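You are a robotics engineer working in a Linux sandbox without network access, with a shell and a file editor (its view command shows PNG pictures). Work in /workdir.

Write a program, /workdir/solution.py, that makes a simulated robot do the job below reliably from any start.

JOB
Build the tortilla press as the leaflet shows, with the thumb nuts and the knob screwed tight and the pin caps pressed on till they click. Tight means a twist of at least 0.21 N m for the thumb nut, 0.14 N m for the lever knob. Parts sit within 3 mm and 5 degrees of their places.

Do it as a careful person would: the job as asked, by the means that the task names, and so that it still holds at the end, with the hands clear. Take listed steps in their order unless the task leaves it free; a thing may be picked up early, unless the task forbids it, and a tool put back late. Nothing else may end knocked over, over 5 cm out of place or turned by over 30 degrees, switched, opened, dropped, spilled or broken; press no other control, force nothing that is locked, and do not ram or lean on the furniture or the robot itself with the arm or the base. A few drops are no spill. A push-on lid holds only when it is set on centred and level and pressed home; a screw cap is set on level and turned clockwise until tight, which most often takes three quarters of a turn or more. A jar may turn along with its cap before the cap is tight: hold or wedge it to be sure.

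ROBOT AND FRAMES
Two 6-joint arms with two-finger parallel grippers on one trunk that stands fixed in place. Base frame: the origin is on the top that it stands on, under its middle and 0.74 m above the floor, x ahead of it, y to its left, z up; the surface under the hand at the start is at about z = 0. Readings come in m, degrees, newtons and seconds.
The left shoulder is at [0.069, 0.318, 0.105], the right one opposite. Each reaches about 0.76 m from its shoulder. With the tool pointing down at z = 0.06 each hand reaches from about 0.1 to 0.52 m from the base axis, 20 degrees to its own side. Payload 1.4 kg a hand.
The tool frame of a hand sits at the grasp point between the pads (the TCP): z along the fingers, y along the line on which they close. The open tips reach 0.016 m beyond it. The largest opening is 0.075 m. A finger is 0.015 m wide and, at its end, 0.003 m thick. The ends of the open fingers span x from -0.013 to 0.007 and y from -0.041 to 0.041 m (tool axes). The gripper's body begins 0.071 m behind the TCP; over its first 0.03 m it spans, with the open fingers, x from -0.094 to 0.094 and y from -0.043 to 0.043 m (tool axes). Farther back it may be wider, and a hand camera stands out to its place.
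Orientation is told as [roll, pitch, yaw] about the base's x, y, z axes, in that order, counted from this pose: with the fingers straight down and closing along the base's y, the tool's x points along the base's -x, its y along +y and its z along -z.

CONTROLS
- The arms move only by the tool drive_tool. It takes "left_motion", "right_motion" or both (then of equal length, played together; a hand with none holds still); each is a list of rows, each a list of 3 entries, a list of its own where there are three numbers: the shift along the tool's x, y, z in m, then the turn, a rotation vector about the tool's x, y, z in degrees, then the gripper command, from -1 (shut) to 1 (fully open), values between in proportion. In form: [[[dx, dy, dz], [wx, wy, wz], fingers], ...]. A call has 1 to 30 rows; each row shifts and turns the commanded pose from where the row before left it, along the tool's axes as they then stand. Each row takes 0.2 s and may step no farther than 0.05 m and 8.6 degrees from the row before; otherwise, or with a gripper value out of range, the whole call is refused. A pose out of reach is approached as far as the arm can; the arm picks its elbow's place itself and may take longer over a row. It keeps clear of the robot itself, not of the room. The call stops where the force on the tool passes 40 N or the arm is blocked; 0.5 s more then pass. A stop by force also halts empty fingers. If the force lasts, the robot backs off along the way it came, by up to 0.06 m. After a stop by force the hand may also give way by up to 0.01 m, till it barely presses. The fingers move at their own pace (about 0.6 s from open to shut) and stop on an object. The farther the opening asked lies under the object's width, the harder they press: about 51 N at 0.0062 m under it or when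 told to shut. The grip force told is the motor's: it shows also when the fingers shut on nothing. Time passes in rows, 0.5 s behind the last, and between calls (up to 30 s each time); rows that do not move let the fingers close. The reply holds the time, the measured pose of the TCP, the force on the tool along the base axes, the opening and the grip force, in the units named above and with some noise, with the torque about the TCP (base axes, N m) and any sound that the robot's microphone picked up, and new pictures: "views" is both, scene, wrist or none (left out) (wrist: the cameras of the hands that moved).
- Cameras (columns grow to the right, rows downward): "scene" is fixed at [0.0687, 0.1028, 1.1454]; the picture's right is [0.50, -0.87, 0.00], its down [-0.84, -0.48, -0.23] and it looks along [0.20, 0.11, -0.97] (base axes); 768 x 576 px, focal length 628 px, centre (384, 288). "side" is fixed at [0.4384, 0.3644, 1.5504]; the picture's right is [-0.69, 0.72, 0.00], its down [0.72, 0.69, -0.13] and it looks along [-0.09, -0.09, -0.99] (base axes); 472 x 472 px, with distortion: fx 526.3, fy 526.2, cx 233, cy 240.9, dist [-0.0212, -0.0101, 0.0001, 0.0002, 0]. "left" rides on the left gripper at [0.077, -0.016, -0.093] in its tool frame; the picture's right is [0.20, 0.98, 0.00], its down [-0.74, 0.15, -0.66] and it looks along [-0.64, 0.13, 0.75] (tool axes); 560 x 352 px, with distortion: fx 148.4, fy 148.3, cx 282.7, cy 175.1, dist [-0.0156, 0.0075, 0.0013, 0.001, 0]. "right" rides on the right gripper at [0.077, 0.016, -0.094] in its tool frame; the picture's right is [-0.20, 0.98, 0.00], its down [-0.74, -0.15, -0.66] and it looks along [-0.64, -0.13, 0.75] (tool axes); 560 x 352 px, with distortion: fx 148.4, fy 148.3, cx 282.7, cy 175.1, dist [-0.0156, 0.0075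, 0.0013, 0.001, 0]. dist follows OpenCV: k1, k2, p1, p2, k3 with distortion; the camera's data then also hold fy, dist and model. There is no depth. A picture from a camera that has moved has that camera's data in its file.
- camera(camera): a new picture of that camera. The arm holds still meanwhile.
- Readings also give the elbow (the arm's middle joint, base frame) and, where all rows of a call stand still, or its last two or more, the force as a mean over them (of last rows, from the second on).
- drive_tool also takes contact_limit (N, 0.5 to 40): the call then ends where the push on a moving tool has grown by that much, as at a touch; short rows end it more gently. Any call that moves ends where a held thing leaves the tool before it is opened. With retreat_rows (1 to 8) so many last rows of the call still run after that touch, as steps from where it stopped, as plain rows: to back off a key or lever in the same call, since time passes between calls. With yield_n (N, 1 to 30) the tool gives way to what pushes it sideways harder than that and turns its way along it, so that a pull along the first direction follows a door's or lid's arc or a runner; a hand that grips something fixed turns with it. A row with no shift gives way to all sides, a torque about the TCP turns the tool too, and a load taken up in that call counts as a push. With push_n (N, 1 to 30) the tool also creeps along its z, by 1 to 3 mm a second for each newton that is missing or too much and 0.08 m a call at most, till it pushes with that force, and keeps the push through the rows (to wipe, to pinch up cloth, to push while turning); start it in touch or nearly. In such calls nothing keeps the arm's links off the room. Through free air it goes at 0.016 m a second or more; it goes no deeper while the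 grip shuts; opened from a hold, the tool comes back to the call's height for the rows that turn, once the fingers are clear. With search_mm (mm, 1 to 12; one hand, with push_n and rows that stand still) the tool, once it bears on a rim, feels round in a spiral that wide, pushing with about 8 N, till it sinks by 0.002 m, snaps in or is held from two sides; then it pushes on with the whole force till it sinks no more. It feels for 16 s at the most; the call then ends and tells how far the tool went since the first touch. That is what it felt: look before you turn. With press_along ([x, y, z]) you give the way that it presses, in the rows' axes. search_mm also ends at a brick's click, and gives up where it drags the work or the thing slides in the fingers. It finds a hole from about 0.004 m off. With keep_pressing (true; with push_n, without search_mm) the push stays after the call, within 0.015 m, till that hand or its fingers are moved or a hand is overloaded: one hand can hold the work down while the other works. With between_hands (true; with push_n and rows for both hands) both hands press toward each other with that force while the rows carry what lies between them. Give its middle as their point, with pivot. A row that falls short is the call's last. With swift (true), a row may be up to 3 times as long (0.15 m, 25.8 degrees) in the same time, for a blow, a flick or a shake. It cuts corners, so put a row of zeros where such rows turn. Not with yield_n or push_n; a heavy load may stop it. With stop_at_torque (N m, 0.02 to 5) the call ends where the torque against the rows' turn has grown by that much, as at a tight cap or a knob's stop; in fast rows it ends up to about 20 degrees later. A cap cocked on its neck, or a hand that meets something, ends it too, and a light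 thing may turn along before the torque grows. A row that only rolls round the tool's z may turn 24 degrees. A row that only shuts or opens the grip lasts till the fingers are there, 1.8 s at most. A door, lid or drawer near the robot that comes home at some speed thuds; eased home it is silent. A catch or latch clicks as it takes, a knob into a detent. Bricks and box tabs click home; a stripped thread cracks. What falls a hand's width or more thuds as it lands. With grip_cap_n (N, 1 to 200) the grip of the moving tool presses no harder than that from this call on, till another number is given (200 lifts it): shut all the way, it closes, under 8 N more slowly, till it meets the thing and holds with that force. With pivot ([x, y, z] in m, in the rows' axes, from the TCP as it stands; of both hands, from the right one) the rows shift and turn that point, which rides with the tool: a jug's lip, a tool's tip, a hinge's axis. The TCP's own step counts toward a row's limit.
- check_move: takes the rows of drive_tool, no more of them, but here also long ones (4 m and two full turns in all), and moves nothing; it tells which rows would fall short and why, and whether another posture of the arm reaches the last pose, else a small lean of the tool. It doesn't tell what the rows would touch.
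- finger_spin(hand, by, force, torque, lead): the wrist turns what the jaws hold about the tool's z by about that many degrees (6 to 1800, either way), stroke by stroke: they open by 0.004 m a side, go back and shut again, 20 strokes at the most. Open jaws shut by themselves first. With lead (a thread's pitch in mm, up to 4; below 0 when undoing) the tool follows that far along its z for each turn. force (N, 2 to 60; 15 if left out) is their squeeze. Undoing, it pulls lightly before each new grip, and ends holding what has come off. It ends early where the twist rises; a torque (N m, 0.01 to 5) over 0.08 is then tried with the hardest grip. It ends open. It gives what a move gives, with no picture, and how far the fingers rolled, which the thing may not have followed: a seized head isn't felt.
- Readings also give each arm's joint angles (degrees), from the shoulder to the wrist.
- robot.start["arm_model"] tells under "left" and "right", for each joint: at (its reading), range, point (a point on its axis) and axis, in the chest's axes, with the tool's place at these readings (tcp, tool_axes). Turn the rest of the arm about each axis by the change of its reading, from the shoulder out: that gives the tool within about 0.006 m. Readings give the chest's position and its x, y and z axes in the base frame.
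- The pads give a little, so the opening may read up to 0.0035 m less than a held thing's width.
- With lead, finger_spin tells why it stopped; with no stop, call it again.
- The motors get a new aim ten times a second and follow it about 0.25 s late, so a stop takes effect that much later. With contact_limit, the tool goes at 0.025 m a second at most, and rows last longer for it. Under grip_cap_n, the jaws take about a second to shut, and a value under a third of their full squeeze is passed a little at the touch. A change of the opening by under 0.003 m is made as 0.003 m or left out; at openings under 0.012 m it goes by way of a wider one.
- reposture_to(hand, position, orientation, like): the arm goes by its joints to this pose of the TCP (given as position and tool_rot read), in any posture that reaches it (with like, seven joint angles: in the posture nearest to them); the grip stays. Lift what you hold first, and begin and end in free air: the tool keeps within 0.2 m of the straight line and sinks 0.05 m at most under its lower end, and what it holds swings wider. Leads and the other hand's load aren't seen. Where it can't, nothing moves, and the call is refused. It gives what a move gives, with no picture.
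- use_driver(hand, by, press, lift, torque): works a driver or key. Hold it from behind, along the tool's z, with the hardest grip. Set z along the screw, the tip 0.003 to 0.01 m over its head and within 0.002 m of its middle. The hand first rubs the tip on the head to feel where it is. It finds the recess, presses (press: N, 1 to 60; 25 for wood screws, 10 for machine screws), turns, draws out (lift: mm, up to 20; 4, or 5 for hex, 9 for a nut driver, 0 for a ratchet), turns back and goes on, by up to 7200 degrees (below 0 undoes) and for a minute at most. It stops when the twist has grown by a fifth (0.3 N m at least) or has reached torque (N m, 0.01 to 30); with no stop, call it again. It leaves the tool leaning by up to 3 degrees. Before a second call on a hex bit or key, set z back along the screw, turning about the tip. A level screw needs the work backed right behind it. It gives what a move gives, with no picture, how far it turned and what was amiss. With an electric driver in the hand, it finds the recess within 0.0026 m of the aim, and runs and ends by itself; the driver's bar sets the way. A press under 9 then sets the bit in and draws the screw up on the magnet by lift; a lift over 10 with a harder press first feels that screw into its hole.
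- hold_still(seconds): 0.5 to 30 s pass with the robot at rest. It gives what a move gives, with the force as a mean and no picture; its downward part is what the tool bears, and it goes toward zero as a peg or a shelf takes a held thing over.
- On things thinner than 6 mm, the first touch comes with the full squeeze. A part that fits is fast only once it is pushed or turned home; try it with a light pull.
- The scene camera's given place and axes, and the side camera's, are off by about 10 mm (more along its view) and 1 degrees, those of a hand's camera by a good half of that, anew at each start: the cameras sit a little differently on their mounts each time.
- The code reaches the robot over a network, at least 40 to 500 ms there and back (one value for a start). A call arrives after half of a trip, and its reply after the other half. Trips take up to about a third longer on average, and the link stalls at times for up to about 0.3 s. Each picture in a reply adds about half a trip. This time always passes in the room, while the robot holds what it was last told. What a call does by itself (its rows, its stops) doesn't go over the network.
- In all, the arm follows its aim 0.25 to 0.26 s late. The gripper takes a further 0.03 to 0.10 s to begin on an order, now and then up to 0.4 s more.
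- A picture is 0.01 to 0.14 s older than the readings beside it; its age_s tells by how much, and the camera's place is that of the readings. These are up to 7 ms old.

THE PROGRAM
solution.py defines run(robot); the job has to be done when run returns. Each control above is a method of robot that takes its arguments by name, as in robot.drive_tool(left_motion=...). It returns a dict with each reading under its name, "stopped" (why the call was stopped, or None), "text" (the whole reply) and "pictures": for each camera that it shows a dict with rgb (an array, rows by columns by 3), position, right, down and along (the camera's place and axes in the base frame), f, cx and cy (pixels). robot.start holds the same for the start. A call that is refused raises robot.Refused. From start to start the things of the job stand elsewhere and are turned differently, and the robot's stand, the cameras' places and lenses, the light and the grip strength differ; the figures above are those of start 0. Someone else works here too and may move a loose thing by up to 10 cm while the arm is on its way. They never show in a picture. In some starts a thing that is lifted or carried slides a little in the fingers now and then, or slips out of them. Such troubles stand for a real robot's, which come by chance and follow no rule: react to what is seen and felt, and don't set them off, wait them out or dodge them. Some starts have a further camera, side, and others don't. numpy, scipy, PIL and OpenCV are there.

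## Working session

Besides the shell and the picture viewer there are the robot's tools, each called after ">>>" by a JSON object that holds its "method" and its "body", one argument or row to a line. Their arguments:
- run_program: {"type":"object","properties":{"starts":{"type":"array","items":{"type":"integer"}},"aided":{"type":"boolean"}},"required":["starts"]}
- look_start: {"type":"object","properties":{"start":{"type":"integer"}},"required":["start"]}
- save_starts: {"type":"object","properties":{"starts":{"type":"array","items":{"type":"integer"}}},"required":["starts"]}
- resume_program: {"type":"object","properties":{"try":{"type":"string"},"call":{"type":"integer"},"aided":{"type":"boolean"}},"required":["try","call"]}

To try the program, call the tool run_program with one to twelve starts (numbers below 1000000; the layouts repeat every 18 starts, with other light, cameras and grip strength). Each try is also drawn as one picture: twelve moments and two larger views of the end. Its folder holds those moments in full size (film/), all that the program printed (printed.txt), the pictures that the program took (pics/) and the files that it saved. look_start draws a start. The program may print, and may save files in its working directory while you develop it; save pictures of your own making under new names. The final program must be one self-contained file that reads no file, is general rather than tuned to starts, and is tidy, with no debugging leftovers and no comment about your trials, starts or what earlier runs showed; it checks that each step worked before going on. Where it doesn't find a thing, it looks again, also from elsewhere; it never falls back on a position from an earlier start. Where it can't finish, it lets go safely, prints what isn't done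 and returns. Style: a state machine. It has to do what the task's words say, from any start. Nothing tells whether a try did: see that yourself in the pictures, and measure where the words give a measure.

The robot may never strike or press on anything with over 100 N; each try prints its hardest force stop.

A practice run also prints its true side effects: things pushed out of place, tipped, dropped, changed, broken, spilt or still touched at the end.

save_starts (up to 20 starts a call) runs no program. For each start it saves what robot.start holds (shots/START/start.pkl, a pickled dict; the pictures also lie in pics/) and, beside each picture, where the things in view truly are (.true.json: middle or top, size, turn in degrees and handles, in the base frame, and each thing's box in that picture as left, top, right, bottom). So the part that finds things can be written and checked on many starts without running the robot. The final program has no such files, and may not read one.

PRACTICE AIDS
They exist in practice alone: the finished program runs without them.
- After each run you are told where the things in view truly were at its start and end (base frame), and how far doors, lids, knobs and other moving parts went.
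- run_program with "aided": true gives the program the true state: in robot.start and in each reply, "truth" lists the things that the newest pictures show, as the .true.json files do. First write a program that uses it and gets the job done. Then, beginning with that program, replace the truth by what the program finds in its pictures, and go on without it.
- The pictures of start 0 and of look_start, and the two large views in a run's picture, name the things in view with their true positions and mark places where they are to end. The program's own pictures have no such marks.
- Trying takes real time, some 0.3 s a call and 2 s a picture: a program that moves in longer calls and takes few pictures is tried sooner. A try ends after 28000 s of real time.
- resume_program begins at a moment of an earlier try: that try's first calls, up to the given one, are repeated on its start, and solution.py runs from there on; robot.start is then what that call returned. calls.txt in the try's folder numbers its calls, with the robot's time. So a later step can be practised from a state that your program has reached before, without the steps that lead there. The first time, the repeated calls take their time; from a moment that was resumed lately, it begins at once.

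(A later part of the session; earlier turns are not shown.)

```bash
cd /workdir; cat src/s09_search.py
```

```text
# ---------------------------------------------------------------------------------------------
# Finding the parts
# ---------------------------------------------------------------------------------------------

# A sighting counts when its likeness in colour plus twice its edge score reaches the bar.
Guise = namedtuple("Guise", "count paint lying yaws bar")
GUISES = {
    "base": Guise(1, "wood", shift(), range(-90, 90, 10), 2.0),
    "plate": Guise(1, "wood", shift(), range(0, 360, 10), 1.85),
    "leaflet": Guise(1, "print", turn(1, 30), range(-42, 43, 7), 1.9),
    "lever": Guise(1, "wood", shift(), range(0, 180, 5), 1.85),
    "hinge": Guise(1, "light", shift(), range(0, 180, 9), 1.85),
    "fork": Guise(1, "dark", shift(), range(0, 180, 9), 1.7),
    "rest": Guise(1, "wood", shift(), range(0, 180, 10), 1.6),
    "pad": Guise(1, "light", shift(), range(0, 180, 15), 2.0),
    "knob": Guise(1, "red", shift(), range(0, 360, 360), 1.9),
    "nut": Guise(4, "brass", shift(), range(0, 360, 360), 1.8),
    "pin": Guise(2, "dark", at(z=11.2), range(0, 360, 12), 1.35),
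    "cap": Guise(2, "red", at(z=11.1), range(-60, 90, 60), 1.4),
}
RIVALS = (("base", "plate"), ("leaflet",), ("lever", "hinge", "fork", "rest", "pad"), ("knob", "nut", "pin", "cap"))
GROOVES = [end @ at(x, 29) for end in TWICE for x in (-30, 30)]
TWO_ENDED, PROVEN = ("base", "plate", "lever", "cap"), 4.0
RING, MATCH = 32, 0.5
SWIVEL = np.eye(6)[0]
OVERLOOK, DRAWN_UP = np.array([0, 0, -5, 85, 0, 0]), np.array([0, -22, -8, 78, 0, 0])
TOUR = ((0, 90), (45, -100), (-40, 0), (15, 0), (-55, 100), (0, -100), (60, 90), (-55, -100))


@cache
def probes(kind):
    """Points inside a part as it lies, and two rings round it: on the table and at its top."""
    shape, lying = SHAPES[kind], GUISES[kind].lying
    points = np.random.default_rng(0).uniform(shape.low, shape.high, (4000, 3))
    inner = np.any([(points @ normals.T < offsets - 1 * MM).all(1) for normals, offsets, *_ in shape.solids], 0)
    body = apply(lying, shape.points)
    hull = cv2.convexHull(body[:, :2].astype(np.float32), clockwise=False)[:, 0]
    sides = np.roll(hull, -1, 0) - hull
    ends = np.cumsum(norm(sides))
    stations = np.linspace(0, ends[-1], RING, endpoint=False)
    i = np.searchsorted(ends, stations)
    along = unit(sides[i])
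    rim = hull[i] + sides[i] - along * (ends[i] - stations)[:, None]
    rim += along[:, ::-1] * (1, -1) * (0.005 + 0.04 * shape.radius)
    return np.vstack([ring(rim, 0), ring(rim, body[:, 2].max()), apply(lying, points[inner][:48])])


@cache
def marks(kind):
    """The edges of a part that would lie elsewhere if it were turned end for end."""
    shape = copy.copy(SHAPES[kind])
    odd = cKDTree(apply(TWICE[1], shape.points)).query(shape.points)[0] > 2 * MM
    shape.samples = [np.vstack(shape.samples)[odd]]
    return shape.done()


def marks_proof(picture, kind, T, hidden):
    """How much better a part's marks meet the picture's edges at T than turned end for end."""
    fits = [refine(picture, marks(kind), U, spread(0.3, 0.1), hidden, np.zeros(6)) for U in T @ TWICE]
    return sum(sign * (fit.score - 0.22) * fit.size for sign, fit in zip((1, -1), fits) if fit)


def mouth_proof(picture, kind, T, hidden):
    """Whether a cap's end that faces the camera has a hole in it, or none, as it should at T."""
    facing = unit(inv(T)[:3, 3])[1]
    face = np.vstack([disc(radius, corners=16) for radius in (6.8, 8, 1.2, 2.5, 3.8)])
    points = apply(T, ring(face, np.sign(facing) * CAP_HALF, "y") * MM)
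    if abs(facing) < 0.5 or norm(T[:3, 3]) > 0.3 or hidden(points).any() or not picture.cells(points)[0].all():
        return 0.0
    values, plane = picture.rgb[picture.cells(points)][:, 0], np.c_[face, np.ones(len(face))]
    misses = values - plane @ np.linalg.lstsq(plane[:32], values[:32], rcond=None)[0]
    rim, middle = (np.sqrt(np.mean(some ** 2)) for some in (misses[:32], misses[32:]))
    return np.sign(facing) * np.clip(6 * (middle / (rim + 0.5) - 1.9), -5, 5) * (rim < 5)


def largest_first(thing):
    return thing.kind == "leaflet", -thing.shape.radius


def stands(spots):
    """Poses on the table from rows of x, y and yaw."""
    poses = turn(2, spots[:, 2])
    poses[:, :2, 3] = spots[:, :2]
    return poses


def onto_table(camera, points):
    """Where the lines of sight through points meet the table, all in the camera's frame."""
    fall = np.maximum(-points @ camera[2, :3], 0.1 * norm(points))
    return points * (camera[2, 3] / fall)[..., None]


def resemblance(picture, kind, cells, free):
    """From a part's probes: the share of it in free view, and how much that looks like the part."""
    free = free * (cells[0] > 0)
    paint, table = (picture.paints[name][cells] * free for name in (GUISES[kind].paint, "table"))
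    shown = free[..., 2 * RING:].mean(-1)
    painted = (paint + free - table)[..., 2 * RING:].mean(-1) / np.maximum(shown, 0.01) - 1
    other = free - paint if kind == "leaflet" else np.maximum(table, 0.4 * (free - paint))
    clear = np.maximum(other[..., :RING], other[..., RING:2 * RING])
    known = np.maximum(np.minimum(free[..., :RING], free[..., RING:2 * RING]), clear)
    return shown, np.maximum(painted, 0) * (clear + 0.5 * (1 - known)).mean(-1)


class Search:
    """Looks through one picture for parts of the right colour and outline with table round them."""

    def __init__(self, picture, camera, hidden):
        self.picture, self.into, self.eye = picture, inv(camera), camera[:3, 3]
        columns, rows = (np.arange(2, size, 4) for size in picture.size)
        self.rays = picture.rays(grid(rows, columns)[:, ::-1])
        covered = hidden(onto_table(camera, self.rays)).reshape(len(rows), -1).astype(np.uint8)
        self.free = 1 - cv2.resize(cv2.dilate(covered, np.ones((2, 2))), tuple(picture.size))

    def match(self, kind, poses, in_view):
        """Scores for poses on the table; they fade where less than the share in_view is shown."""
        scores = []
        for some in np.array_split(poses, 1 + len(poses) // 1000):
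            cells = self.picture.cells(apply(self.into @ some, probes(kind)))
            shown, likeness = resemblance(self.picture, kind, cells, self.free[cells])
            scores.append(likeness * ramp(shown, in_view - 0.3, in_view))
        return np.concatenate(scores)

    def candidates(self, kind, count, walls, in_view):
        """The likeliest poses on the table for a kind of part."""
        shape, guise = SHAPES[kind], GUISES[kind]
        breadth = np.median(shape.high - shape.low)
        step, centre = np.clip(breadth / 5, 0.004, 0.02), probes(kind)[2 * RING:].mean(0)
        places = grid(np.arange(-0.02, walls[0] + 0.02, step), np.arange(-walls[2], walls[1], step), centre[2:])
        far, cells = norm(places - self.eye), self.picture.cells(apply(self.into, places))
        painted = cv2.dilate(self.picture.paints[guise.paint], np.ones((5, 5)))[cells] > 0.5
        places = places[painted & (self.picture.paints["table"][cells] < 0.6) & (self.free[cells] > 0) & (cells[0] > 0)
                        & (self.eye[2] > 0.4 * far) & (self.picture.focal[0] * breadth > 8 * far)]
        spots = np.c_[np.repeat(places[:, :2], len(guise.yaws), 0), np.tile(guise.yaws, len(places))]
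        spots[:, :2] -= apply(turn(2, spots[:, 2]), centre)[:, :2]
        scores = self.match(kind, stands(spots), in_view)
        found = []
        while len(found) < count and len(spots) and scores.max() > 0.6 * MATCH:
            spot = spots[scores.argmax()]
            scores[norm(spots[:, :2] - spot[:2]) < max(0.6 * shape.radius, 0.016)] = 0
            for share in (0.5, 0.25):
                near = spot + grid(*[range(-2, 3)] * 3) * share * (step, step, guise.yaws.step % 360)
                values = self.match(kind, stands(near), in_view)
                spot = near[values > values.max() - 0.01].mean(0)
            found.append(stands(spot[None])[0])
        return found


class Finder(Rig):
    """Keeps track of which things are found and which are missing."""

    def __init__(self, robot):
        super().__init__(robot)
        self.missing = [Thing(self.belief, kind) for kind, guise in GUISES.items() for _ in range(guise.count)]
        self.fixed_cameras = {name: Frame(self.belief, None, Picture(data).stated_pose, spread((10, 10, 15), 1))
                              for name, data in robot.start["pictures"].items() if name not in SIDES}

    def forget(self, thing):
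        self.things.remove(thing)
        self.missing.append(thing)

    def doubt(self, viewer, thing):
        """How far, across the line of sight, a thing may lie from where a camera expects it."""
        T, _, covariance = self.belief.relation(viewer, thing)
        sight = unit(inv(T)[:3, 3] - thing.shape.middle)
        A = (np.eye(3) - np.outer(sight, sight)) @ adjoint(pose(None, -thing.shape.middle))[:3]
        return np.sqrt(np.trace(A @ covariance @ A.T))

    def recheck(self, picture, viewer, thing, leeway=None):
        """Measures a thing that lies on the table; forgets it if it plainly is not there."""
        hidden, guise = self.screen(viewer, [thing]), GUISES[thing.kind]

        def probe(T):
            points = apply(T @ inv(guise.lying), probes(thing.kind))
            return picture.cells(points), ~hidden(onto_table(viewer.pose, points))

        T = inv(viewer.pose) @ thing.pose
        doubt = self.doubt(viewer, thing) / thing.shape.radius
        (rows, columns), free = probe(T)
        shown = (free & (rows > 0))[2 * RING:]
        if doubt > 0.6 + 0.006 / thing.shape.radius or shown.mean() < 0.15:
            return None
        fit = self.observe(picture, viewer, thing, leeway,
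                           lambda U: doubt < 0.2 or resemblance(picture, thing.kind, *probe(U))[1] > 0.3)
        sight = viewer.pose[:3, 3] - thing.centre
        pixels = picture.focal[0] * np.median(thing.shape.high - thing.shape.low) / norm(sight)
        if doubt < 0.3 and pixels > 8 and not (fit and 1.3 + 2 * fit.score > guise.bar):
            bare = (picture.paints["table"][rows, columns][2 * RING:] * shown).mean() > 0.55
            if bare or (shown.mean() > 0.85 and norm(sight) < 0.25 and unit(sight)[2] > 0.7):
                self.forget(thing)
                return None
        if fit:
            thing.seen_close |= norm(sight) < 0.3 and shown.mean() > 0.6
            self.tell_ends(picture, viewer, thing)
        return fit

    def tell_ends(self, picture, viewer, thing):
        """Weighs the marks that tell one end of a thing from the other; turns it round if they say so."""
        if thing.kind in TWO_ENDED and thing.proof < 5 * PROVEN:
            T, hidden = inv(viewer.pose) @ thing.pose, self.screen(viewer, [thing])
            thing.proof += (mouth_proof if thing.kind == "cap" else marks_proof)(picture, thing.kind, T, hidden)
            if thing.proof < -1:
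                thing.rebase(TWICE[1])
                thing.proof = -thing.proof

    def crowded(self, thing, viewer):
        """Whether a thing would lie in another, or could be one of its kind that is known already."""
        points = apply(thing.pose @ inv(GUISES[thing.kind].lying), probes(thing.kind)[2 * RING:])
        for other in self.things:
            if (shape_distance(other.shape, apply(inv(other.pose), points)) < 0).mean() > 0.2:
                return True
            if other.kind == thing.kind and norm(other.centre - thing.centre) < 0.015 + 2.5 * self.doubt(viewer, other):
                return True
        return False

    def try_place(self, picture, viewer, thing, stand):
        """Sets a missing thing where the search puts it, and gives its fit there."""
        guise = GUISES[thing.kind]
        thing.put(None, stand @ guise.lying, spread(0.01, 0.01))
        thing.blur(thing.looseness((60, 60, 0.15), (0.05, 0.05, 0.45 * guise.yaws.step)))
        if self.crowded(thing, viewer):
            return None
        T, _, prior = self.belief.relation(viewer, thing)
        sight = unit(inv(T)[:3, 3] - thing.shape.middle)
        located = np.pad(np.eye(3) - np.outer(sight, sight), (0, 3)) / (0.002 + 0.045 * thing.shape.radius) ** 2
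        fit = fit_shape(picture, thing.shape, T, np.linalg.inv(np.linalg.inv(prior) + located), self.screen(viewer))
        return fit if fit and fit.score > GOOD_FIT and fit.size > 15 else None

    def offers(self, picture, viewer, search, kind, leniency):
        """Places where a missing kind of part seems to lie, as (merit, kind, stand)."""
        wanted, in_view = [thing for thing in self.missing if thing.kind == kind], 0.9 - leniency
        places = search.candidates(kind, len(wanted) + 2, self.walls, in_view) if wanted else []
        if wanted and kind == "pin":
            places += [t.pose @ groove for t in self.things if t.kind == "rest" for groove in GROOVES]
        for stand in places:
            score = search.match(kind, stand[None], in_view)[0]
            fit = score > MATCH and self.try_place(picture, viewer, wanted[0], stand)
            if fit and score + 2 * fit.score > GUISES[kind].bar - leniency:
                yield score + 2 * fit.score - GUISES[kind].bar, kind, stand

    def scan(self, picture, viewer, leniency=0.0):
        """Checks the known things in a picture, and looks through it for the missing ones."""
        for thing in sorted(self.things, key=largest_first):
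            if thing.parent is None:
                self.recheck(picture, viewer, thing, self.leeway(thing) if thing.kind == "cap" else None)
        search = Search(picture, viewer.pose, self.screen(viewer))
        self.note_table(picture, viewer, search)
        for kinds in RIVALS:
            offers = [offer for kind in kinds for offer in self.offers(picture, viewer, search, kind, leniency)]
            for _, kind, stand in sorted(offers, key=lambda offer: -offer[0]):
                thing = next((thing for thing in self.missing if thing.kind == kind), None)
                fit = thing and self.try_place(picture, viewer, thing, stand)
                if fit:
                    self.belief.absorb(viewer, thing, fit)
                    self.missing.remove(thing)
                    self.things.append(thing)
                    thing.proof, thing.seen_close = 0.0, False
                    self.tell_ends(picture, viewer, thing)
            if offers:
                search = Search(picture, viewer.pose, self.screen(viewer))

    def note_table(self, picture, viewer, search):
        """Walls may stand at the table's edges: widens the free room to the table that is surely there."""
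        table = cv2.erode(((picture.paints["table"] > 0.7) & (search.free > 0)).astype(np.uint8), np.ones((5, 5)))
        rays = search.rays[table[2::4, 2::4].ravel() > 0]
        rays = rays[-rays @ viewer.pose[2, :3] > 0.35 * norm(rays)]
        if len(rays) > 50:
            J = viewer.jacobian()
            errors = 2 * np.linalg.cholesky(J @ self.belief.covariance @ J.T).T
            reaches = [np.sort(apply(camera, onto_table(camera, rays)) @ WALL_WAYS.T, 0)[-8]
                       for camera in viewer.pose @ twist(np.vstack([errors, -errors]))]
            self.walls = np.maximum(self.walls, np.min(reaches, 0))

    def look(self, arm, *wanted, others=0):
        """Measures the wanted things, and some others in view; tells whether it saw the first."""
        picture = self.wrist_picture(arm)
        into = inv(arm.camera.pose)
        points = {t: apply(into, t.centre) for t in self.things if t not in wanted and t.parent is None}
        shown = [t for t, point in points.items() if picture.shows(point, picture.project(point))]
        shown.sort(key=lambda t: norm(points[t]) - 1.5 * t.shape.radius)
        fits = {}
        for thing in sorted({*wanted, *shown[:others]}, key=largest_first):
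            measure = self.recheck if thing.parent is None else self.observe
            fits[thing] = measure(picture, arm.camera, thing, self.leeway(thing) if thing in wanted else None)
        return fits[wanted[0]] is not None

    def scan_with(self, camera, leniency=0.0):
        """Scans a new picture from a hand, or from a fixed camera given by name."""
        if camera in self.arms:
            self.scan(self.wrist_picture(camera), camera.camera, leniency)
        else:
            self.scan(self.picture(camera), self.fixed_cameras[camera], leniency)

    def parking(self, arm):
        """A posture drawn up and swung as far out of the way as the walls allow."""
        qs = DRAWN_UP + np.outer((80, 60, 40, 20, 10, 0, -15), SWIVEL) * arm.side
        gaps = Space(arm, FULL_OPENING, [], self.walls).clearance(qs)
        return qs[np.minimum(gaps, 0.02).argmax()]

    def park(self, arm):
        q = self.parking(arm)
        if np.abs(arm.q - q).max() > 8:
            self.travel(arm, q)

    def view(self, arm, thing, avoid=()):
        """Brings a hand's camera near a thing, away from the places to avoid; tells whether it could."""
        yaw, lean, back, aside = grid(np.arange(0, 360, 20), (20, 0, -20, -40), (0, 0.03, 0.07), (0.03, 0, -0.04)).T
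        poses = shift(*thing.centre) @ turn(2, yaw) @ turn(1, lean) @ DOWN
        poses = poses @ twist(np.outer(aside, np.r_[X, 0, 0, 0]) - np.outer(back + 0.07 + thing.shape.radius / 2, np.r_[Z, 0, 0, 0]))
        qs, eyes = arm.solve(poses), (poses @ arm.camera.local)[:, :3, 3]
        sights = unit(eyes - thing.centre)
        costs = norm(qs - arm.q) / 150 + back / 0.05 + np.abs(aside) / 0.06 + 3 * np.abs(sights[:, 2] - 0.8)
        if thing.kind == "cap":
            costs -= 5 * np.abs(sights @ thing.pose[:3, 1])
        for eye in avoid:
            costs += 3 * ramp(norm(eyes - eye), 0.15, 0)
        good = np.flatnonzero(arm.slack(qs) > 4)
        good = good[self.space(arm, FULL_OPENING).clearance(qs[good]) > 0.025]
        if len(good):
            self.travel(arm, qs[good[costs[good].argmin()]], FULL_OPENING)
        return len(good) > 0

    def tour(self, wanted):
        """Looks over the table from ever more places, and ever less strictly, while wanted() holds."""
        for leniency in (0.0, 0.15, 0.3):
            for swivel, roll in TOUR:
                for name in self.fixed_cameras:
                    if wanted():
                        self.scan_with(name, leniency)
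                for arm in self.arms:
                    q = OVERLOOK + arm.side * np.array([swivel, 0, 0, 0, 0, roll])
                    if wanted() and self.space(arm, FULL_OPENING).clearance(q[None])[0] > ROOMY:
                        self.travel(arm, q, FULL_OPENING)
                        self.scan_with(arm, leniency)

    def inspect(self, thing, arms):
        """Looks at a thing from close by until it is measured and its ends are told apart."""
        eyes = []
        for arm in [arm for arm in arms for _ in range(2)]:
            if thing not in self.things or thing.seen_close and (thing.kind not in TWO_ENDED or thing.proof > PROVEN):
                return
            self.park(self.other(arm))
            if self.view(arm, thing, eyes):
                eyes.append(arm.camera.pose[:3, 3])
                self.scan_with(arm)

    def nearest_arms(self, thing):
        return sorted(self.arms, key=lambda arm: norm(arm.mount[:3, 3] - thing.centre))
```

```bash
cd /workdir; cat src/s04_belief.py src/s05_arm.py src/s06_space.py
```

```text
# ---------------------------------------------------------------------------------------------
# What is believed: a tree of frames under one Kalman filter
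# ---------------------------------------------------------------------------------------------

def evidence(fit, prior):
    """The log likelihood of a fit under a prior, up to a constant."""
    offset = np.linalg.solve(np.linalg.inv(prior) + fit.information, fit.pull)
    return (fit.pull @ offset - np.linalg.slogdet(np.eye(6) + fit.information @ prior)[1]) / 2


class Belief:
    def __init__(self):
        self.frames = []
        self.covariance = np.zeros((0, 0))

    def add(self, frame, covariance):
        """Makes room for a frame's errors and tells where they stand in the state."""
        old = len(self.covariance)
        self.covariance = np.pad(self.covariance, (0, len(covariance)))
        self.covariance[old:, old:] = covariance
        self.frames.append(frame)
        return slice(old, old + len(covariance))

    def relation(self, viewer, frame):
        """The pose of frame in viewer, its Jacobian by the state, and its covariance."""
        T = inv(viewer.pose) @ frame.pose
        A = frame.jacobian() - adjoint(inv(T)) @ viewer.jacobian()
        return T, A, A @ self.covariance @ A.T + frame.roughness

    def absorb(self, viewer, frame, fit):
        """Takes in a fit of frame as seen from viewer."""
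        T, A, before = self.relation(viewer, frame)
        gain = np.linalg.solve(before, A @ self.covariance).T
        after = np.linalg.inv(np.linalg.inv(before) + fit.information)
        offset = after @ fit.pull
        goal = T @ twist(A @ gain @ offset)
        for _ in range(2):
            errors = gain @ offset
            for each in self.frames:
                each.correct(errors[each.span])
            offset = untwist(inv(frame.pose) @ viewer.pose @ goal)
        self.covariance -= gain @ (before - after) @ gain.T
        self.covariance = (self.covariance + self.covariance.T) / 2


class Frame:
    """A frame whose pose in its parent, or in the room, is estimated."""

    roughness = spread(0.1, 0.04)

    def __init__(self, belief, parent, local, covariance):
        self.belief, self.parent, self.local = belief, parent, local
        self.span = belief.add(self, covariance)

    @property
    def pose(self):
        return self.local if self.parent is None else self.parent.pose @ self.local

    def own_jacobian(self):
        return np.eye(6)

    def jacobian(self):
        if self.parent is None:
            J = np.zeros((6, len(self.belief.covariance)))
        else:
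            J = adjoint(inv(self.local)) @ self.parent.jacobian()
        J[:, self.span] += self.own_jacobian()
        return J

    def correct(self, error):
        self.local = self.local @ twist(error)

    def blur(self, covariance, keep=1.0):
        """Keeps a share of the frame's present error and adds a fresh one."""
        P = self.belief.covariance
        P[self.span] *= keep
        P[:, self.span] *= keep
        P[self.span, self.span] += covariance

    def put(self, parent, local, covariance):
        """Sets the frame anew, forgetting where it was."""
        self.parent, self.local = parent, local
        self.blur(covariance, keep=0)

    def rebase(self, T):
        """Takes another frame, which stands at T in this one, for its own."""
        A, P = adjoint(inv(T)), self.belief.covariance
        self.local = self.local @ T
        P[self.span] = A @ P[self.span]
        P[:, self.span] = P[:, self.span] @ A.T

    def hand_to(self, parent):
        """Changes the parent and keeps the pose."""
        J, T = self.jacobian(), self.pose
        self.parent, self.local = parent, T if parent is None else inv(parent.pose) @ T
        if parent is not None:
            J -= adjoint(inv(self.local)) @ parent.jacobian()
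        P = self.belief.covariance
        P[self.span] = J @ P
        P[:, self.span] = P @ J.T


class Thing(Frame):
    """proof counts the marks seen that tell its one end from the other."""

    def __init__(self, belief, kind):
        super().__init__(belief, None, shift(), spread(0.01, 0.01))
        self.kind, self.proof, self.seen_close = kind, 0.0, False
        if kind == "leaflet":
            self.roughness = spread(4, 1)

    @property
    def shape(self):
        return SHAPES[self.kind]

    @property
    def centre(self):
        return apply(self.pose, self.shape.middle)

    def looseness(self, mm, degrees, axes=None):
        """The covariance of shifts and turns along axes (the room's if None) about its middle."""
        axes = pose(None, self.centre) if axes is None else axes
        A = adjoint(inv(self.pose) @ axes)
        covariance = A @ spread(mm, degrees) @ A.T
        if self.kind in ("nut", "knob"):
            covariance[5] = covariance[:, 5] = 0
        return covariance


# ---------------------------------------------------------------------------------------------
# The arms. Joint angles are the six that move, counted alike for both arms.
# ---------------------------------------------------------------------------------------------

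SIDES = {"left": 1, "right": -1}
DOWN = np.diag([-1.0, 1.0, -1.0, 1.0])
JOINT_AXES = (2, 1, 1, 1, 2, 0)
LINKS = (shift(), shift(0.02), shift(z=0.264), shift(0.245, 0, 0.06), shift(0.074), shift())
FLANGE = shift(0.1663, 0, -0.044) @ turn(1, 90)
UPPER_ARM, FOREARM, FOREARM_ANGLE = 0.264, np.hypot(0.245, 0.06), np.arctan2(0.06, 0.245)
GRAVITY = -9.81 * Z
LINK_WEIGHTS = [(1, (0, 0, 0.132), 1.2 * GRAVITY), (2, (0.12, 0, 0.05), 0.9 * GRAVITY),
                (3, (0.06, 0, 0.04), 0.45 * GRAVITY), (4, (0.02, 0, 0), 0.35 * GRAVITY),
                (6, (-0.035, 0, -0.1), 0.7 * GRAVITY)]
NM_PER_DEGREE = np.array([1.4, 1.4, 1.4, 0.175, 0.175, 0.175])
SAG_PER_NM = np.array([0, 0.05, 0.05, 0.45, 0.9, 0.2])
SWIVEL_PLAY = 0.11
CAMERA_AXES = np.array([[0.2024, 0.9793, 0], [-0.7387, 0.1523, -0.6566], [-0.643, 0.1324, 0.7544]])
FULL_OPENING = 0.075
PINCH = np.array([0, 0, 0.01])

# Balls that cover the arm, as (x, y, z, radius) in a link's frame, and those of one finger (mm).
LINK_BALLS = {
    1: [(0, 0, z, 0.05) for z in (0.06, 0.12, 0.18, 0.23)],
    2: [(0, 0, 0, 0.06), (0, 0, 0.055, 0.055)] + [(x, 0, 0.06, 0.045) for x in (0.06, 0.11, 0.16, 0.21)],
    3: [(0, 0, 0, 0.048), (0.03, 0, 0.06, 0.038), (0.074, 0, 0.04, 0.04), (0.074, 0, 0.075, 0.043)],
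}
FINGER_BALLS = np.array([
    (x, r, z, r) for z, r, back, count in ((14.4, 1.5, -6.5, 3), (8, 2.1, -11.5, 4), (2, 2.6, -17, 4),
                                           (-5, 3.2, -23.5, 4), (-13, 4, -31, 4), (-23, 6, -41, 4),
                                           (-34, 8.5, -52, 3), (-47, 12, -66, 3), (-62, 12.7, -80, 3))
    for x in np.linspace(back + r, 6.2 - r, count)]) * MM
PALM_BALLS = np.array(
    [(x, y, -86, 16) for x in (-72, -51, -30, -9) for y in (-31, -10, 10, 31)]
    + [(x, y, z, 4) for x in (-85, 4) for y in (-44, 44) for z in (-75, -97)]
    + [(-44, 0, z, 34) for z in (-110, -135, -160, -185)]) * MM


def chain(q):
    """The frames of the six links and of the tool in the arm's foot; q may be a stack."""
    q = np.asarray(q, float)
    frames, T = [], np.eye(4)
    for i, (link, axis) in enumerate(zip(LINKS, JOINT_AXES)):
        T = T @ link @ turn(axis, q[..., i])
        frames.append(T)
    return frames + [T @ FLANGE]


def shoulder_and_elbow(out, up):
    """The two angles (radians) that bring the forearm's end there; NaN where it is too far."""
    far = np.hypot(out, up)
    with np.errstate(invalid="ignore"):
        shoulder = np.arccos((UPPER_ARM ** 2 + far ** 2 - FOREARM ** 2) / (2 * UPPER_ARM * far))
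        elbow = np.arccos((UPPER_ARM ** 2 + FOREARM ** 2 - far ** 2) / (2 * UPPER_ARM * FOREARM))
    return np.arctan2(out, up) - shoulder, np.pi / 2 - elbow + FOREARM_ANGLE


def unchain(T):
    """The joint angles for tool poses given in the arm's foot."""
    wrist = T @ inv(FLANGE)
    x, y, z = np.moveaxis(wrist[..., :3, 3], -1, 0)
    swivel = np.arctan2(y, x)
    M = turn(2, -swivel / DEG) @ wrist
    pitch = np.arctan2(-M[..., 2, 0], M[..., 0, 0])
    pitch = np.where(pitch < -np.pi / 2, pitch + 2 * np.pi, pitch)
    shoulder, elbow = shoulder_and_elbow(np.hypot(x, y) - 0.02 - 0.074 * np.cos(pitch),
                                         z + 0.074 * np.sin(pitch))
    return np.stack([swivel, shoulder, elbow, pitch - shoulder - elbow,
                     np.arcsin(np.clip(M[..., 1, 0], -1, 1)),
                     np.arctan2(-M[..., 1, 2], M[..., 1, 1])], -1) / DEG


def body_jacobian(q):
    """The tool's twist, in its own axes, for a degree of each joint."""
    *links, tool = chain(q)
    columns = [adjoint(inv(tool) @ link)[:, 3 + axis] for link, axis in zip(links, JOINT_AXES)]
    return np.array(columns).T * DEG


def joint_torques(q, forces):
    """The joints' torques under forces, each a link's number, a point in it and a vector."""
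    frames = chain(q)
    torques = np.zeros(np.shape(q))
    for link, centre, force in forces:
        point = apply(frames[link], centre)
        for joint in range(min(link + 1, 6)):
            (x, y, z), axis = (point - frames[joint][..., :3, 3]).T, frames[joint][..., :3, JOINT_AXES[joint]].T
            torques[..., joint] += (axis[0] * (y * force[2] - z * force[1]) + axis[1] * (z * force[0] - x * force[2])
                                    + axis[2] * (x * force[1] - y * force[0])).T
    return torques


class Joints(Frame):
    """The tool in the arm's foot: the read angles plus their offsets, sag and gear play."""

    def __init__(self, belief, foot, q):
        self.offsets, self.sag = np.zeros(6), SAG_PER_NM.copy()
        self.q, self.play, self.load = q, 0.0, []
        deviations = np.r_[0.5, 1, 1.5, 2.5, 2, 3.5, SAG_PER_NM * 0.3 + 0.005]
        super().__init__(belief, foot, None, np.diag(deviations ** 2))
        self.move_to(q)

    def bend(self, q):
        return self.offsets + self.sag * joint_torques(q, LINK_WEIGHTS + self.load) + np.eye(6)[0] * self.play

    def own_jacobian(self):
        J = body_jacobian(self.q + self.bend(self.q))
        return np.c_[J, J * joint_torques(self.q, LINK_WEIGHTS + self.load)]

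    def correct(self, error):
        self.offsets, self.sag = self.offsets + error[:6], self.sag + error[6:]
        self.move_to(self.q)

    def move_to(self, q):
        self.play = np.clip(self.play - (q[0] - self.q[0]), -SWIVEL_PLAY, SWIVEL_PLAY)
        self.q = q
        self.local = chain(q + self.bend(q))[-1]


class Arm:
    def __init__(self, belief, name, reply):
        self.name, self.side = name, SIDES[name]
        self.mount = shift(0.06, 0.3 * self.side, 0.105)
        self.low = np.array([-160.5 - 12.5 * self.side, -88, -68, -88, -88, -118])
        self.high = np.array([160.5 - 12.5 * self.side, 118, 85, 88, 88, 118])
        self.aim = self.read_angles(reply)
        self.foot = Frame(belief, None, self.mount, spread((7, 7, 3), (0.7, 0.7, 0.5)))
        self.joints = Joints(belief, self.foot, self.aim)
        self.tool = Frame(belief, self.joints, shift(), spread((0.2, 0.2, 0.4), 0.08))
        self.hand = Frame(belief, self.tool, shift(), spread(0.4, 0.12))
        axes = CAMERA_AXES * np.array([[self.side, 1, 1], [1, self.side, 1], [1, self.side, 1]])
        seat = pose(Rotation.from_matrix(axes.T).as_matrix(), (0.0777, -0.016 * self.side, -0.0943))
        self.camera = Frame(belief, self.hand, seat, spread((3.5, 4.5, 9), 0.4))
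        self.opening = self.width = reply[name + "_width"]
        self.held = None
        self.aim_known = False
        self.bias = np.zeros(6)
        self.finger_fits = 0

    @property
    def q(self):
        return self.joints.q

    def read_angles(self, reply):
        roll, pitch, yaw = reply[self.name + "_tool_rot"]
        T = shift(*reply[self.name + "_position"]) @ turn(2, yaw) @ turn(1, pitch) @ turn(0, roll) @ DOWN
        q = unchain(inv(self.mount) @ T)
        if not np.isfinite(q).all():
            a, s = reply[self.name + "_joint angles"], -self.side
            q = np.array([s * a[0], a[1], a[3] - 90, a[4], -s * (a[5] - 90), s * a[6]])
        return q

    def take_reading(self, reply):
        q = self.read_angles(reply)
        moved = np.abs(q - self.q)
        self.width = reply[self.name + "_width"]
        self.joints.move_to(q)
        if moved.max() > 0.12:
            keep = np.exp(-moved.max() / 15 - 0.03)
            swivel = body_jacobian(q)[:, 0] * min(moved[0], 0.06)
            self.hand.local = twist(untwist(self.hand.local) * keep)
            self.hand.blur(spread(0.4, 0.12) * (1 - keep ** 2) + np.outer(swivel, swivel) * keep, keep)

    def as_read(self, q):
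        """The tool pose that the robot reads, and is told, for joint angles."""
        return self.mount @ chain(q)[-1]

    def command(self, q, push=None):
        """The aim that brings the soft joints to q under their load, pushing with a force if told."""
        aim = q + self.bias - joint_torques(q, self.joints.load) / NM_PER_DEGREE
        if push is not None:
            aim += joint_torques(q, [(6, PINCH, push)]) * (1 / NM_PER_DEGREE + self.joints.sag)
        return aim

    def frames(self, q):
        """Where the links and the hand truly are at read joint angles."""
        frames = [self.foot.pose @ T for T in chain(q + self.joints.bend(q))]
        return frames[:-1] + [frames[-1] @ self.tool.local @ self.hand.local]

    def solve(self, T):
        """The read joint angles that put the hand truly at T; NaN where it is out of reach."""
        true = unchain(inv(self.foot.pose) @ T @ inv(self.tool.local @ self.hand.local))
        return true - self.joints.bend(true - self.joints.offsets)

    def slack(self, q):
        """How many degrees the joints stay inside their limits."""
        return np.nan_to_num(np.minimum(q - self.low, self.high - q).min(-1), nan=-99)

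    def hand_balls(self, opening):
        lens = self.camera.local[:3, 3] - self.camera.local[:3, 2] * 0.011
        stalk = [np.r_[lens + share * ((-0.044, 0, -0.12) - lens), 0.009] for share in (0.22, 0.4, 0.58)]
        finger = FINGER_BALLS + (0, opening / 2, 0, 0)
        return np.vstack([finger, finger * (1, -1, 1, 1), PALM_BALLS, np.r_[lens, 0.024], stalk])

    def balls(self, q, opening):
        """Centres and radii of the balls that cover the arm; the links' come first."""
        frames = self.frames(q)
        groups = [(frames[i], np.array(balls)) for i, balls in LINK_BALLS.items()]
        groups.append((frames[-1], self.hand_balls(opening)))
        return (np.concatenate([apply(T, balls[:, :3]) for T, balls in groups], -2),
                np.concatenate([balls[:, 3] for _, balls in groups]))


# ---------------------------------------------------------------------------------------------
# Keeping clear of things
# ---------------------------------------------------------------------------------------------

SIGHT = 0.04
ROOMY = 0.015
JOINT_PACE = np.array([1.6, 1.6, 1.3, 1, 1, 1])
WALL_WAYS = np.array([X, Y, -Y])
LINK_BALL_COUNT = sum(map(len, LINK_BALLS.values()))


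def shape_distance(shape, points):
    """How far points, given in a shape's frame, lie outside its boxes."""
    nearest = np.full(len(points), np.inf)
    for middle, half, rounding in shape.boxes:
        x, y, z = (np.abs(points - middle) - half + (rounding, rounding, 0)).T
        flat = np.hypot(np.maximum(x, 0), np.maximum(y, 0)) + np.minimum(np.maximum(x, y), 0) - rounding
        outside = np.hypot(np.maximum(flat, 0), np.maximum(z, 0))
        nearest = np.minimum(nearest, outside + np.minimum(np.maximum(flat, z), 0))
    return nearest


def shape_clearance(shape, T, centres, radii):
    """The gap between a shape at T and each of a stack of ball sets, up to SIGHT."""
    gaps = np.full(len(centres), SIGHT)
    local = apply(inv(T), centres)
    beyond = np.abs(local - shape.middle) - (shape.high - shape.low) / 2
    sets, balls = np.nonzero(np.maximum(np.maximum(beyond[..., 0], beyond[..., 1]), beyond[..., 2])
                             < radii + SIGHT)
    np.minimum.at(gaps, sets, shape_distance(shape, local[sets, balls]) - radii[balls])
    return gaps


class Space:
    """What one arm has to keep clear of.

    solids: (shape, pose) pairs. load: the (shape, pose in the hand) of what is carried.
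    walls: how far they stand along WALL_WAYS. other: the other arm's balls.
    """

    def __init__(self, arm, opening, solids, walls, other=None, load=None):
        self.arm, self.opening, self.walls, self.other, self.load = arm, opening, walls, other, load
        self.solids = solids + [(STAND, np.eye(4))]
        self.skeleton = np.vstack([apply(T, shape.skeleton) for shape, T in self.solids])

    def clearance(self, qs):
        parts = np.array_split(qs, 1 + len(qs) // 250)
        return np.concatenate([self.some_clearance(part) for part in parts if len(part)] + [[]])

    def some_clearance(self, qs):
        centres, radii = self.arm.balls(qs, self.opening)
        gaps = np.full(len(qs), SIGHT)
        if self.load:
            shape, seat = self.load
            held = self.arm.frames(qs)[-1] @ seat
            centres = np.concatenate([centres, apply(held, shape.skeleton)], 1)
            radii = np.r_[radii, np.zeros(len(shape.skeleton))]
            offsets = self.skeleton - apply(held, shape.middle)[:, None]
            sets, points = np.nonzero((offsets ** 2).sum(-1) < (shape.radius + SIGHT) ** 2)
            local = np.einsum("ni,nij->nj", offsets[sets, points], held[sets, :3, :3]) + shape.middle
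            np.minimum.at(gaps, sets, shape_distance(shape, local))
        gaps = np.minimum(gaps, (centres[..., 2] - radii).min(1))
        gaps = np.minimum(gaps, (self.walls - centres @ WALL_WAYS.T - radii[:, None]).min((1, 2)))
        low, high = centres.min((0, 1)) - 0.1, centres.max((0, 1)) + 0.1
        for shape, T in self.solids:
            middle = apply(T, shape.middle)
            if norm(middle - np.clip(middle, low, high)) < shape.radius:
                first = 2 if shape is STAND else 0
                gaps = np.minimum(gaps, shape_clearance(shape, T, centres[:, first:], radii[first:]))
        far_balls = slice(LINK_BALL_COUNT, None)
        for i in range(4):
            own = norm(centres[:, far_balls] - centres[:, i:i + 1]) - radii[far_balls] - radii[i]
            gaps = np.minimum(gaps, own.min(1))
        if self.other:
            gaps = np.minimum(gaps, ball_clearance(centres, radii, *self.other))
        return gaps

    def rate(self, poses, ways, length):
        """A cost for standing at each of poses and leaving it along its way; inf if impossible."""
        distances = (0, 0.004, length / 2, length)
        stops = np.repeat(poses.reshape(-1, 1, 4, 4), len(distances), 1)
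        stops[..., :3, 3] += np.reshape(ways, (-1, 1, 3)) * np.array(distances)[:, None]
        qs = self.arm.solve(stops)
        slack = self.arm.slack(qs).min(1)
        slack[np.nan_to_num(np.abs(np.diff(qs, axis=1)).max((1, 2))) > 30] = -99
        costs = np.full(len(stops), np.inf)
        good = np.flatnonzero(slack > 1.5)
        gaps = self.clearance(qs[good].reshape(-1, 6)).reshape(len(good), len(distances))
        cramped = 3 * (1 - np.minimum(gaps[:, 1:].min(1) / 0.008, 1)) ** 2
        strained = 2 * (1 - np.minimum(slack[good] / 10, 1)) ** 2 + 0.3 * (qs[good, 0, 5] / 90) ** 2
        costs[good] = np.where(gaps.min(1) > 0.3 * MM, cramped + strained, np.inf)
        return costs.reshape(poses.shape[:-2])

    def nudged(self, q, way):
        """Joint angles near q with the hand shifted by about way."""
        for _ in range(3):
            J = body_jacobian(q) * np.r_[1, 1, 1, 0.05, 0.05, 0.05][:, None]
            J[:, (q > self.arm.high - 3) | (q < self.arm.low + 3)] = 0
            wanted = np.r_[way @ chain(q)[-1][:3, :3] / 3, 0, 0, 0]
            q = q + np.linalg.solve(J.T @ J + 2e-7 * np.eye(6), J.T @ wanted)
            q = np.clip(q, self.arm.low + 2, self.arm.high - 2)
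        return q

    def route(self, start, goal):
        """A list of joint angles from start to goal through free air, or None."""
        ends = np.array([start, goal])
        end_gaps = self.clearance(ends) - 0.5 * MM
        end_points = self.arm.frames(ends)[-1][:, :3, 3]
        if end_gaps[1] < -1.5 * MM:
            return None

        def passable(qs, margin):
            points = self.arm.frames(qs)[-1][:, :3, 3]
            needed = (end_gaps + 0.12 * norm(points[:, None] - end_points)).min(1)
            return self.clearance(qs) >= np.minimum(needed, margin)

        line = start + np.outer((0, 0.15, 0.35, 0.5, 0.65, 0.85, 1), goal - start)
        nodes = [self.nudged(q, Z * height) for q in line for height in (0.025, 0.055, 0.09, 0.14, 0.2)]
        nodes += [self.nudged(q, np.r_[aside, height]) for q in ends[end_gaps < ROOMY]
                  for aside in disc(0.045, corners=8) for height in (0, 0.04)]
        random = np.random.default_rng(0)
        for margin, extra in ((ROOMY, 0), (ROOMY / 2, 60), (ROOMY / 3, 200), (ROOMY / 6, 200)):
            scattered = np.array(nodes)[random.integers(len(nodes), size=extra)]
            scattered = scattered + random.normal(0, 1, (extra, 6)) * (12, 12, 12, 18, 18, 25)
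            vias = np.vstack([nodes, scattered[self.arm.slack(scattered) > 2]])
            path = self.search(np.vstack([ends, vias[passable(vias, margin)]]),
                               lambda qs: passable(qs, margin).all())
            if path is not None:
                return path
        return None

    def search(self, nodes, passable):
        """The shortest passable way from the first node to the second; edges are tried lazily."""
        heights = self.arm.frames(nodes)[-1][:, 2, 3]
        lengths = norm((nodes[:, None] - nodes) * JOINT_PACE)
        costs = lengths ** 1.1 * (1 + (8 if self.load else 1) * np.maximum.outer(heights, heights)) + 15
        tried = np.zeros(costs.shape, bool)
        for _ in range(150):
            before = dijkstra(costs, indices=0, return_predecessors=True)[1]
            if before[1] < 0:
                return None
            order = [1]
            while order[0] != 0:
                order.insert(0, before[order[0]])
            for a, b in zip(order, order[1:]):
                if not tried[a, b]:
                    tried[a, b] = tried[b, a] = True
                    if not passable(np.linspace(nodes[a], nodes[b], int(lengths[a, b] / 2) + 3)):
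                        costs[a, b] = costs[b, a] = 0
                        break
            else:
                return nodes[order]
        return None


def ball_clearance(centres, radii, others, other_radii):
    """The gap between each of a stack of ball sets and one further set, up to SIGHT."""
    gaps = np.full(len(centres), SIGHT)
    low = (others - other_radii[:, None]).min(0) - SIGHT
    high = (others + other_radii[:, None]).max(0) + SIGHT
    sets, balls = np.nonzero(norm(centres - np.clip(centres, low, high)) < radii)
    if len(sets):
        between_balls = cdist(centres[sets, balls], others) - other_radii
        np.minimum.at(gaps, sets, between_balls.min(1) - radii[balls])
    return gaps
```

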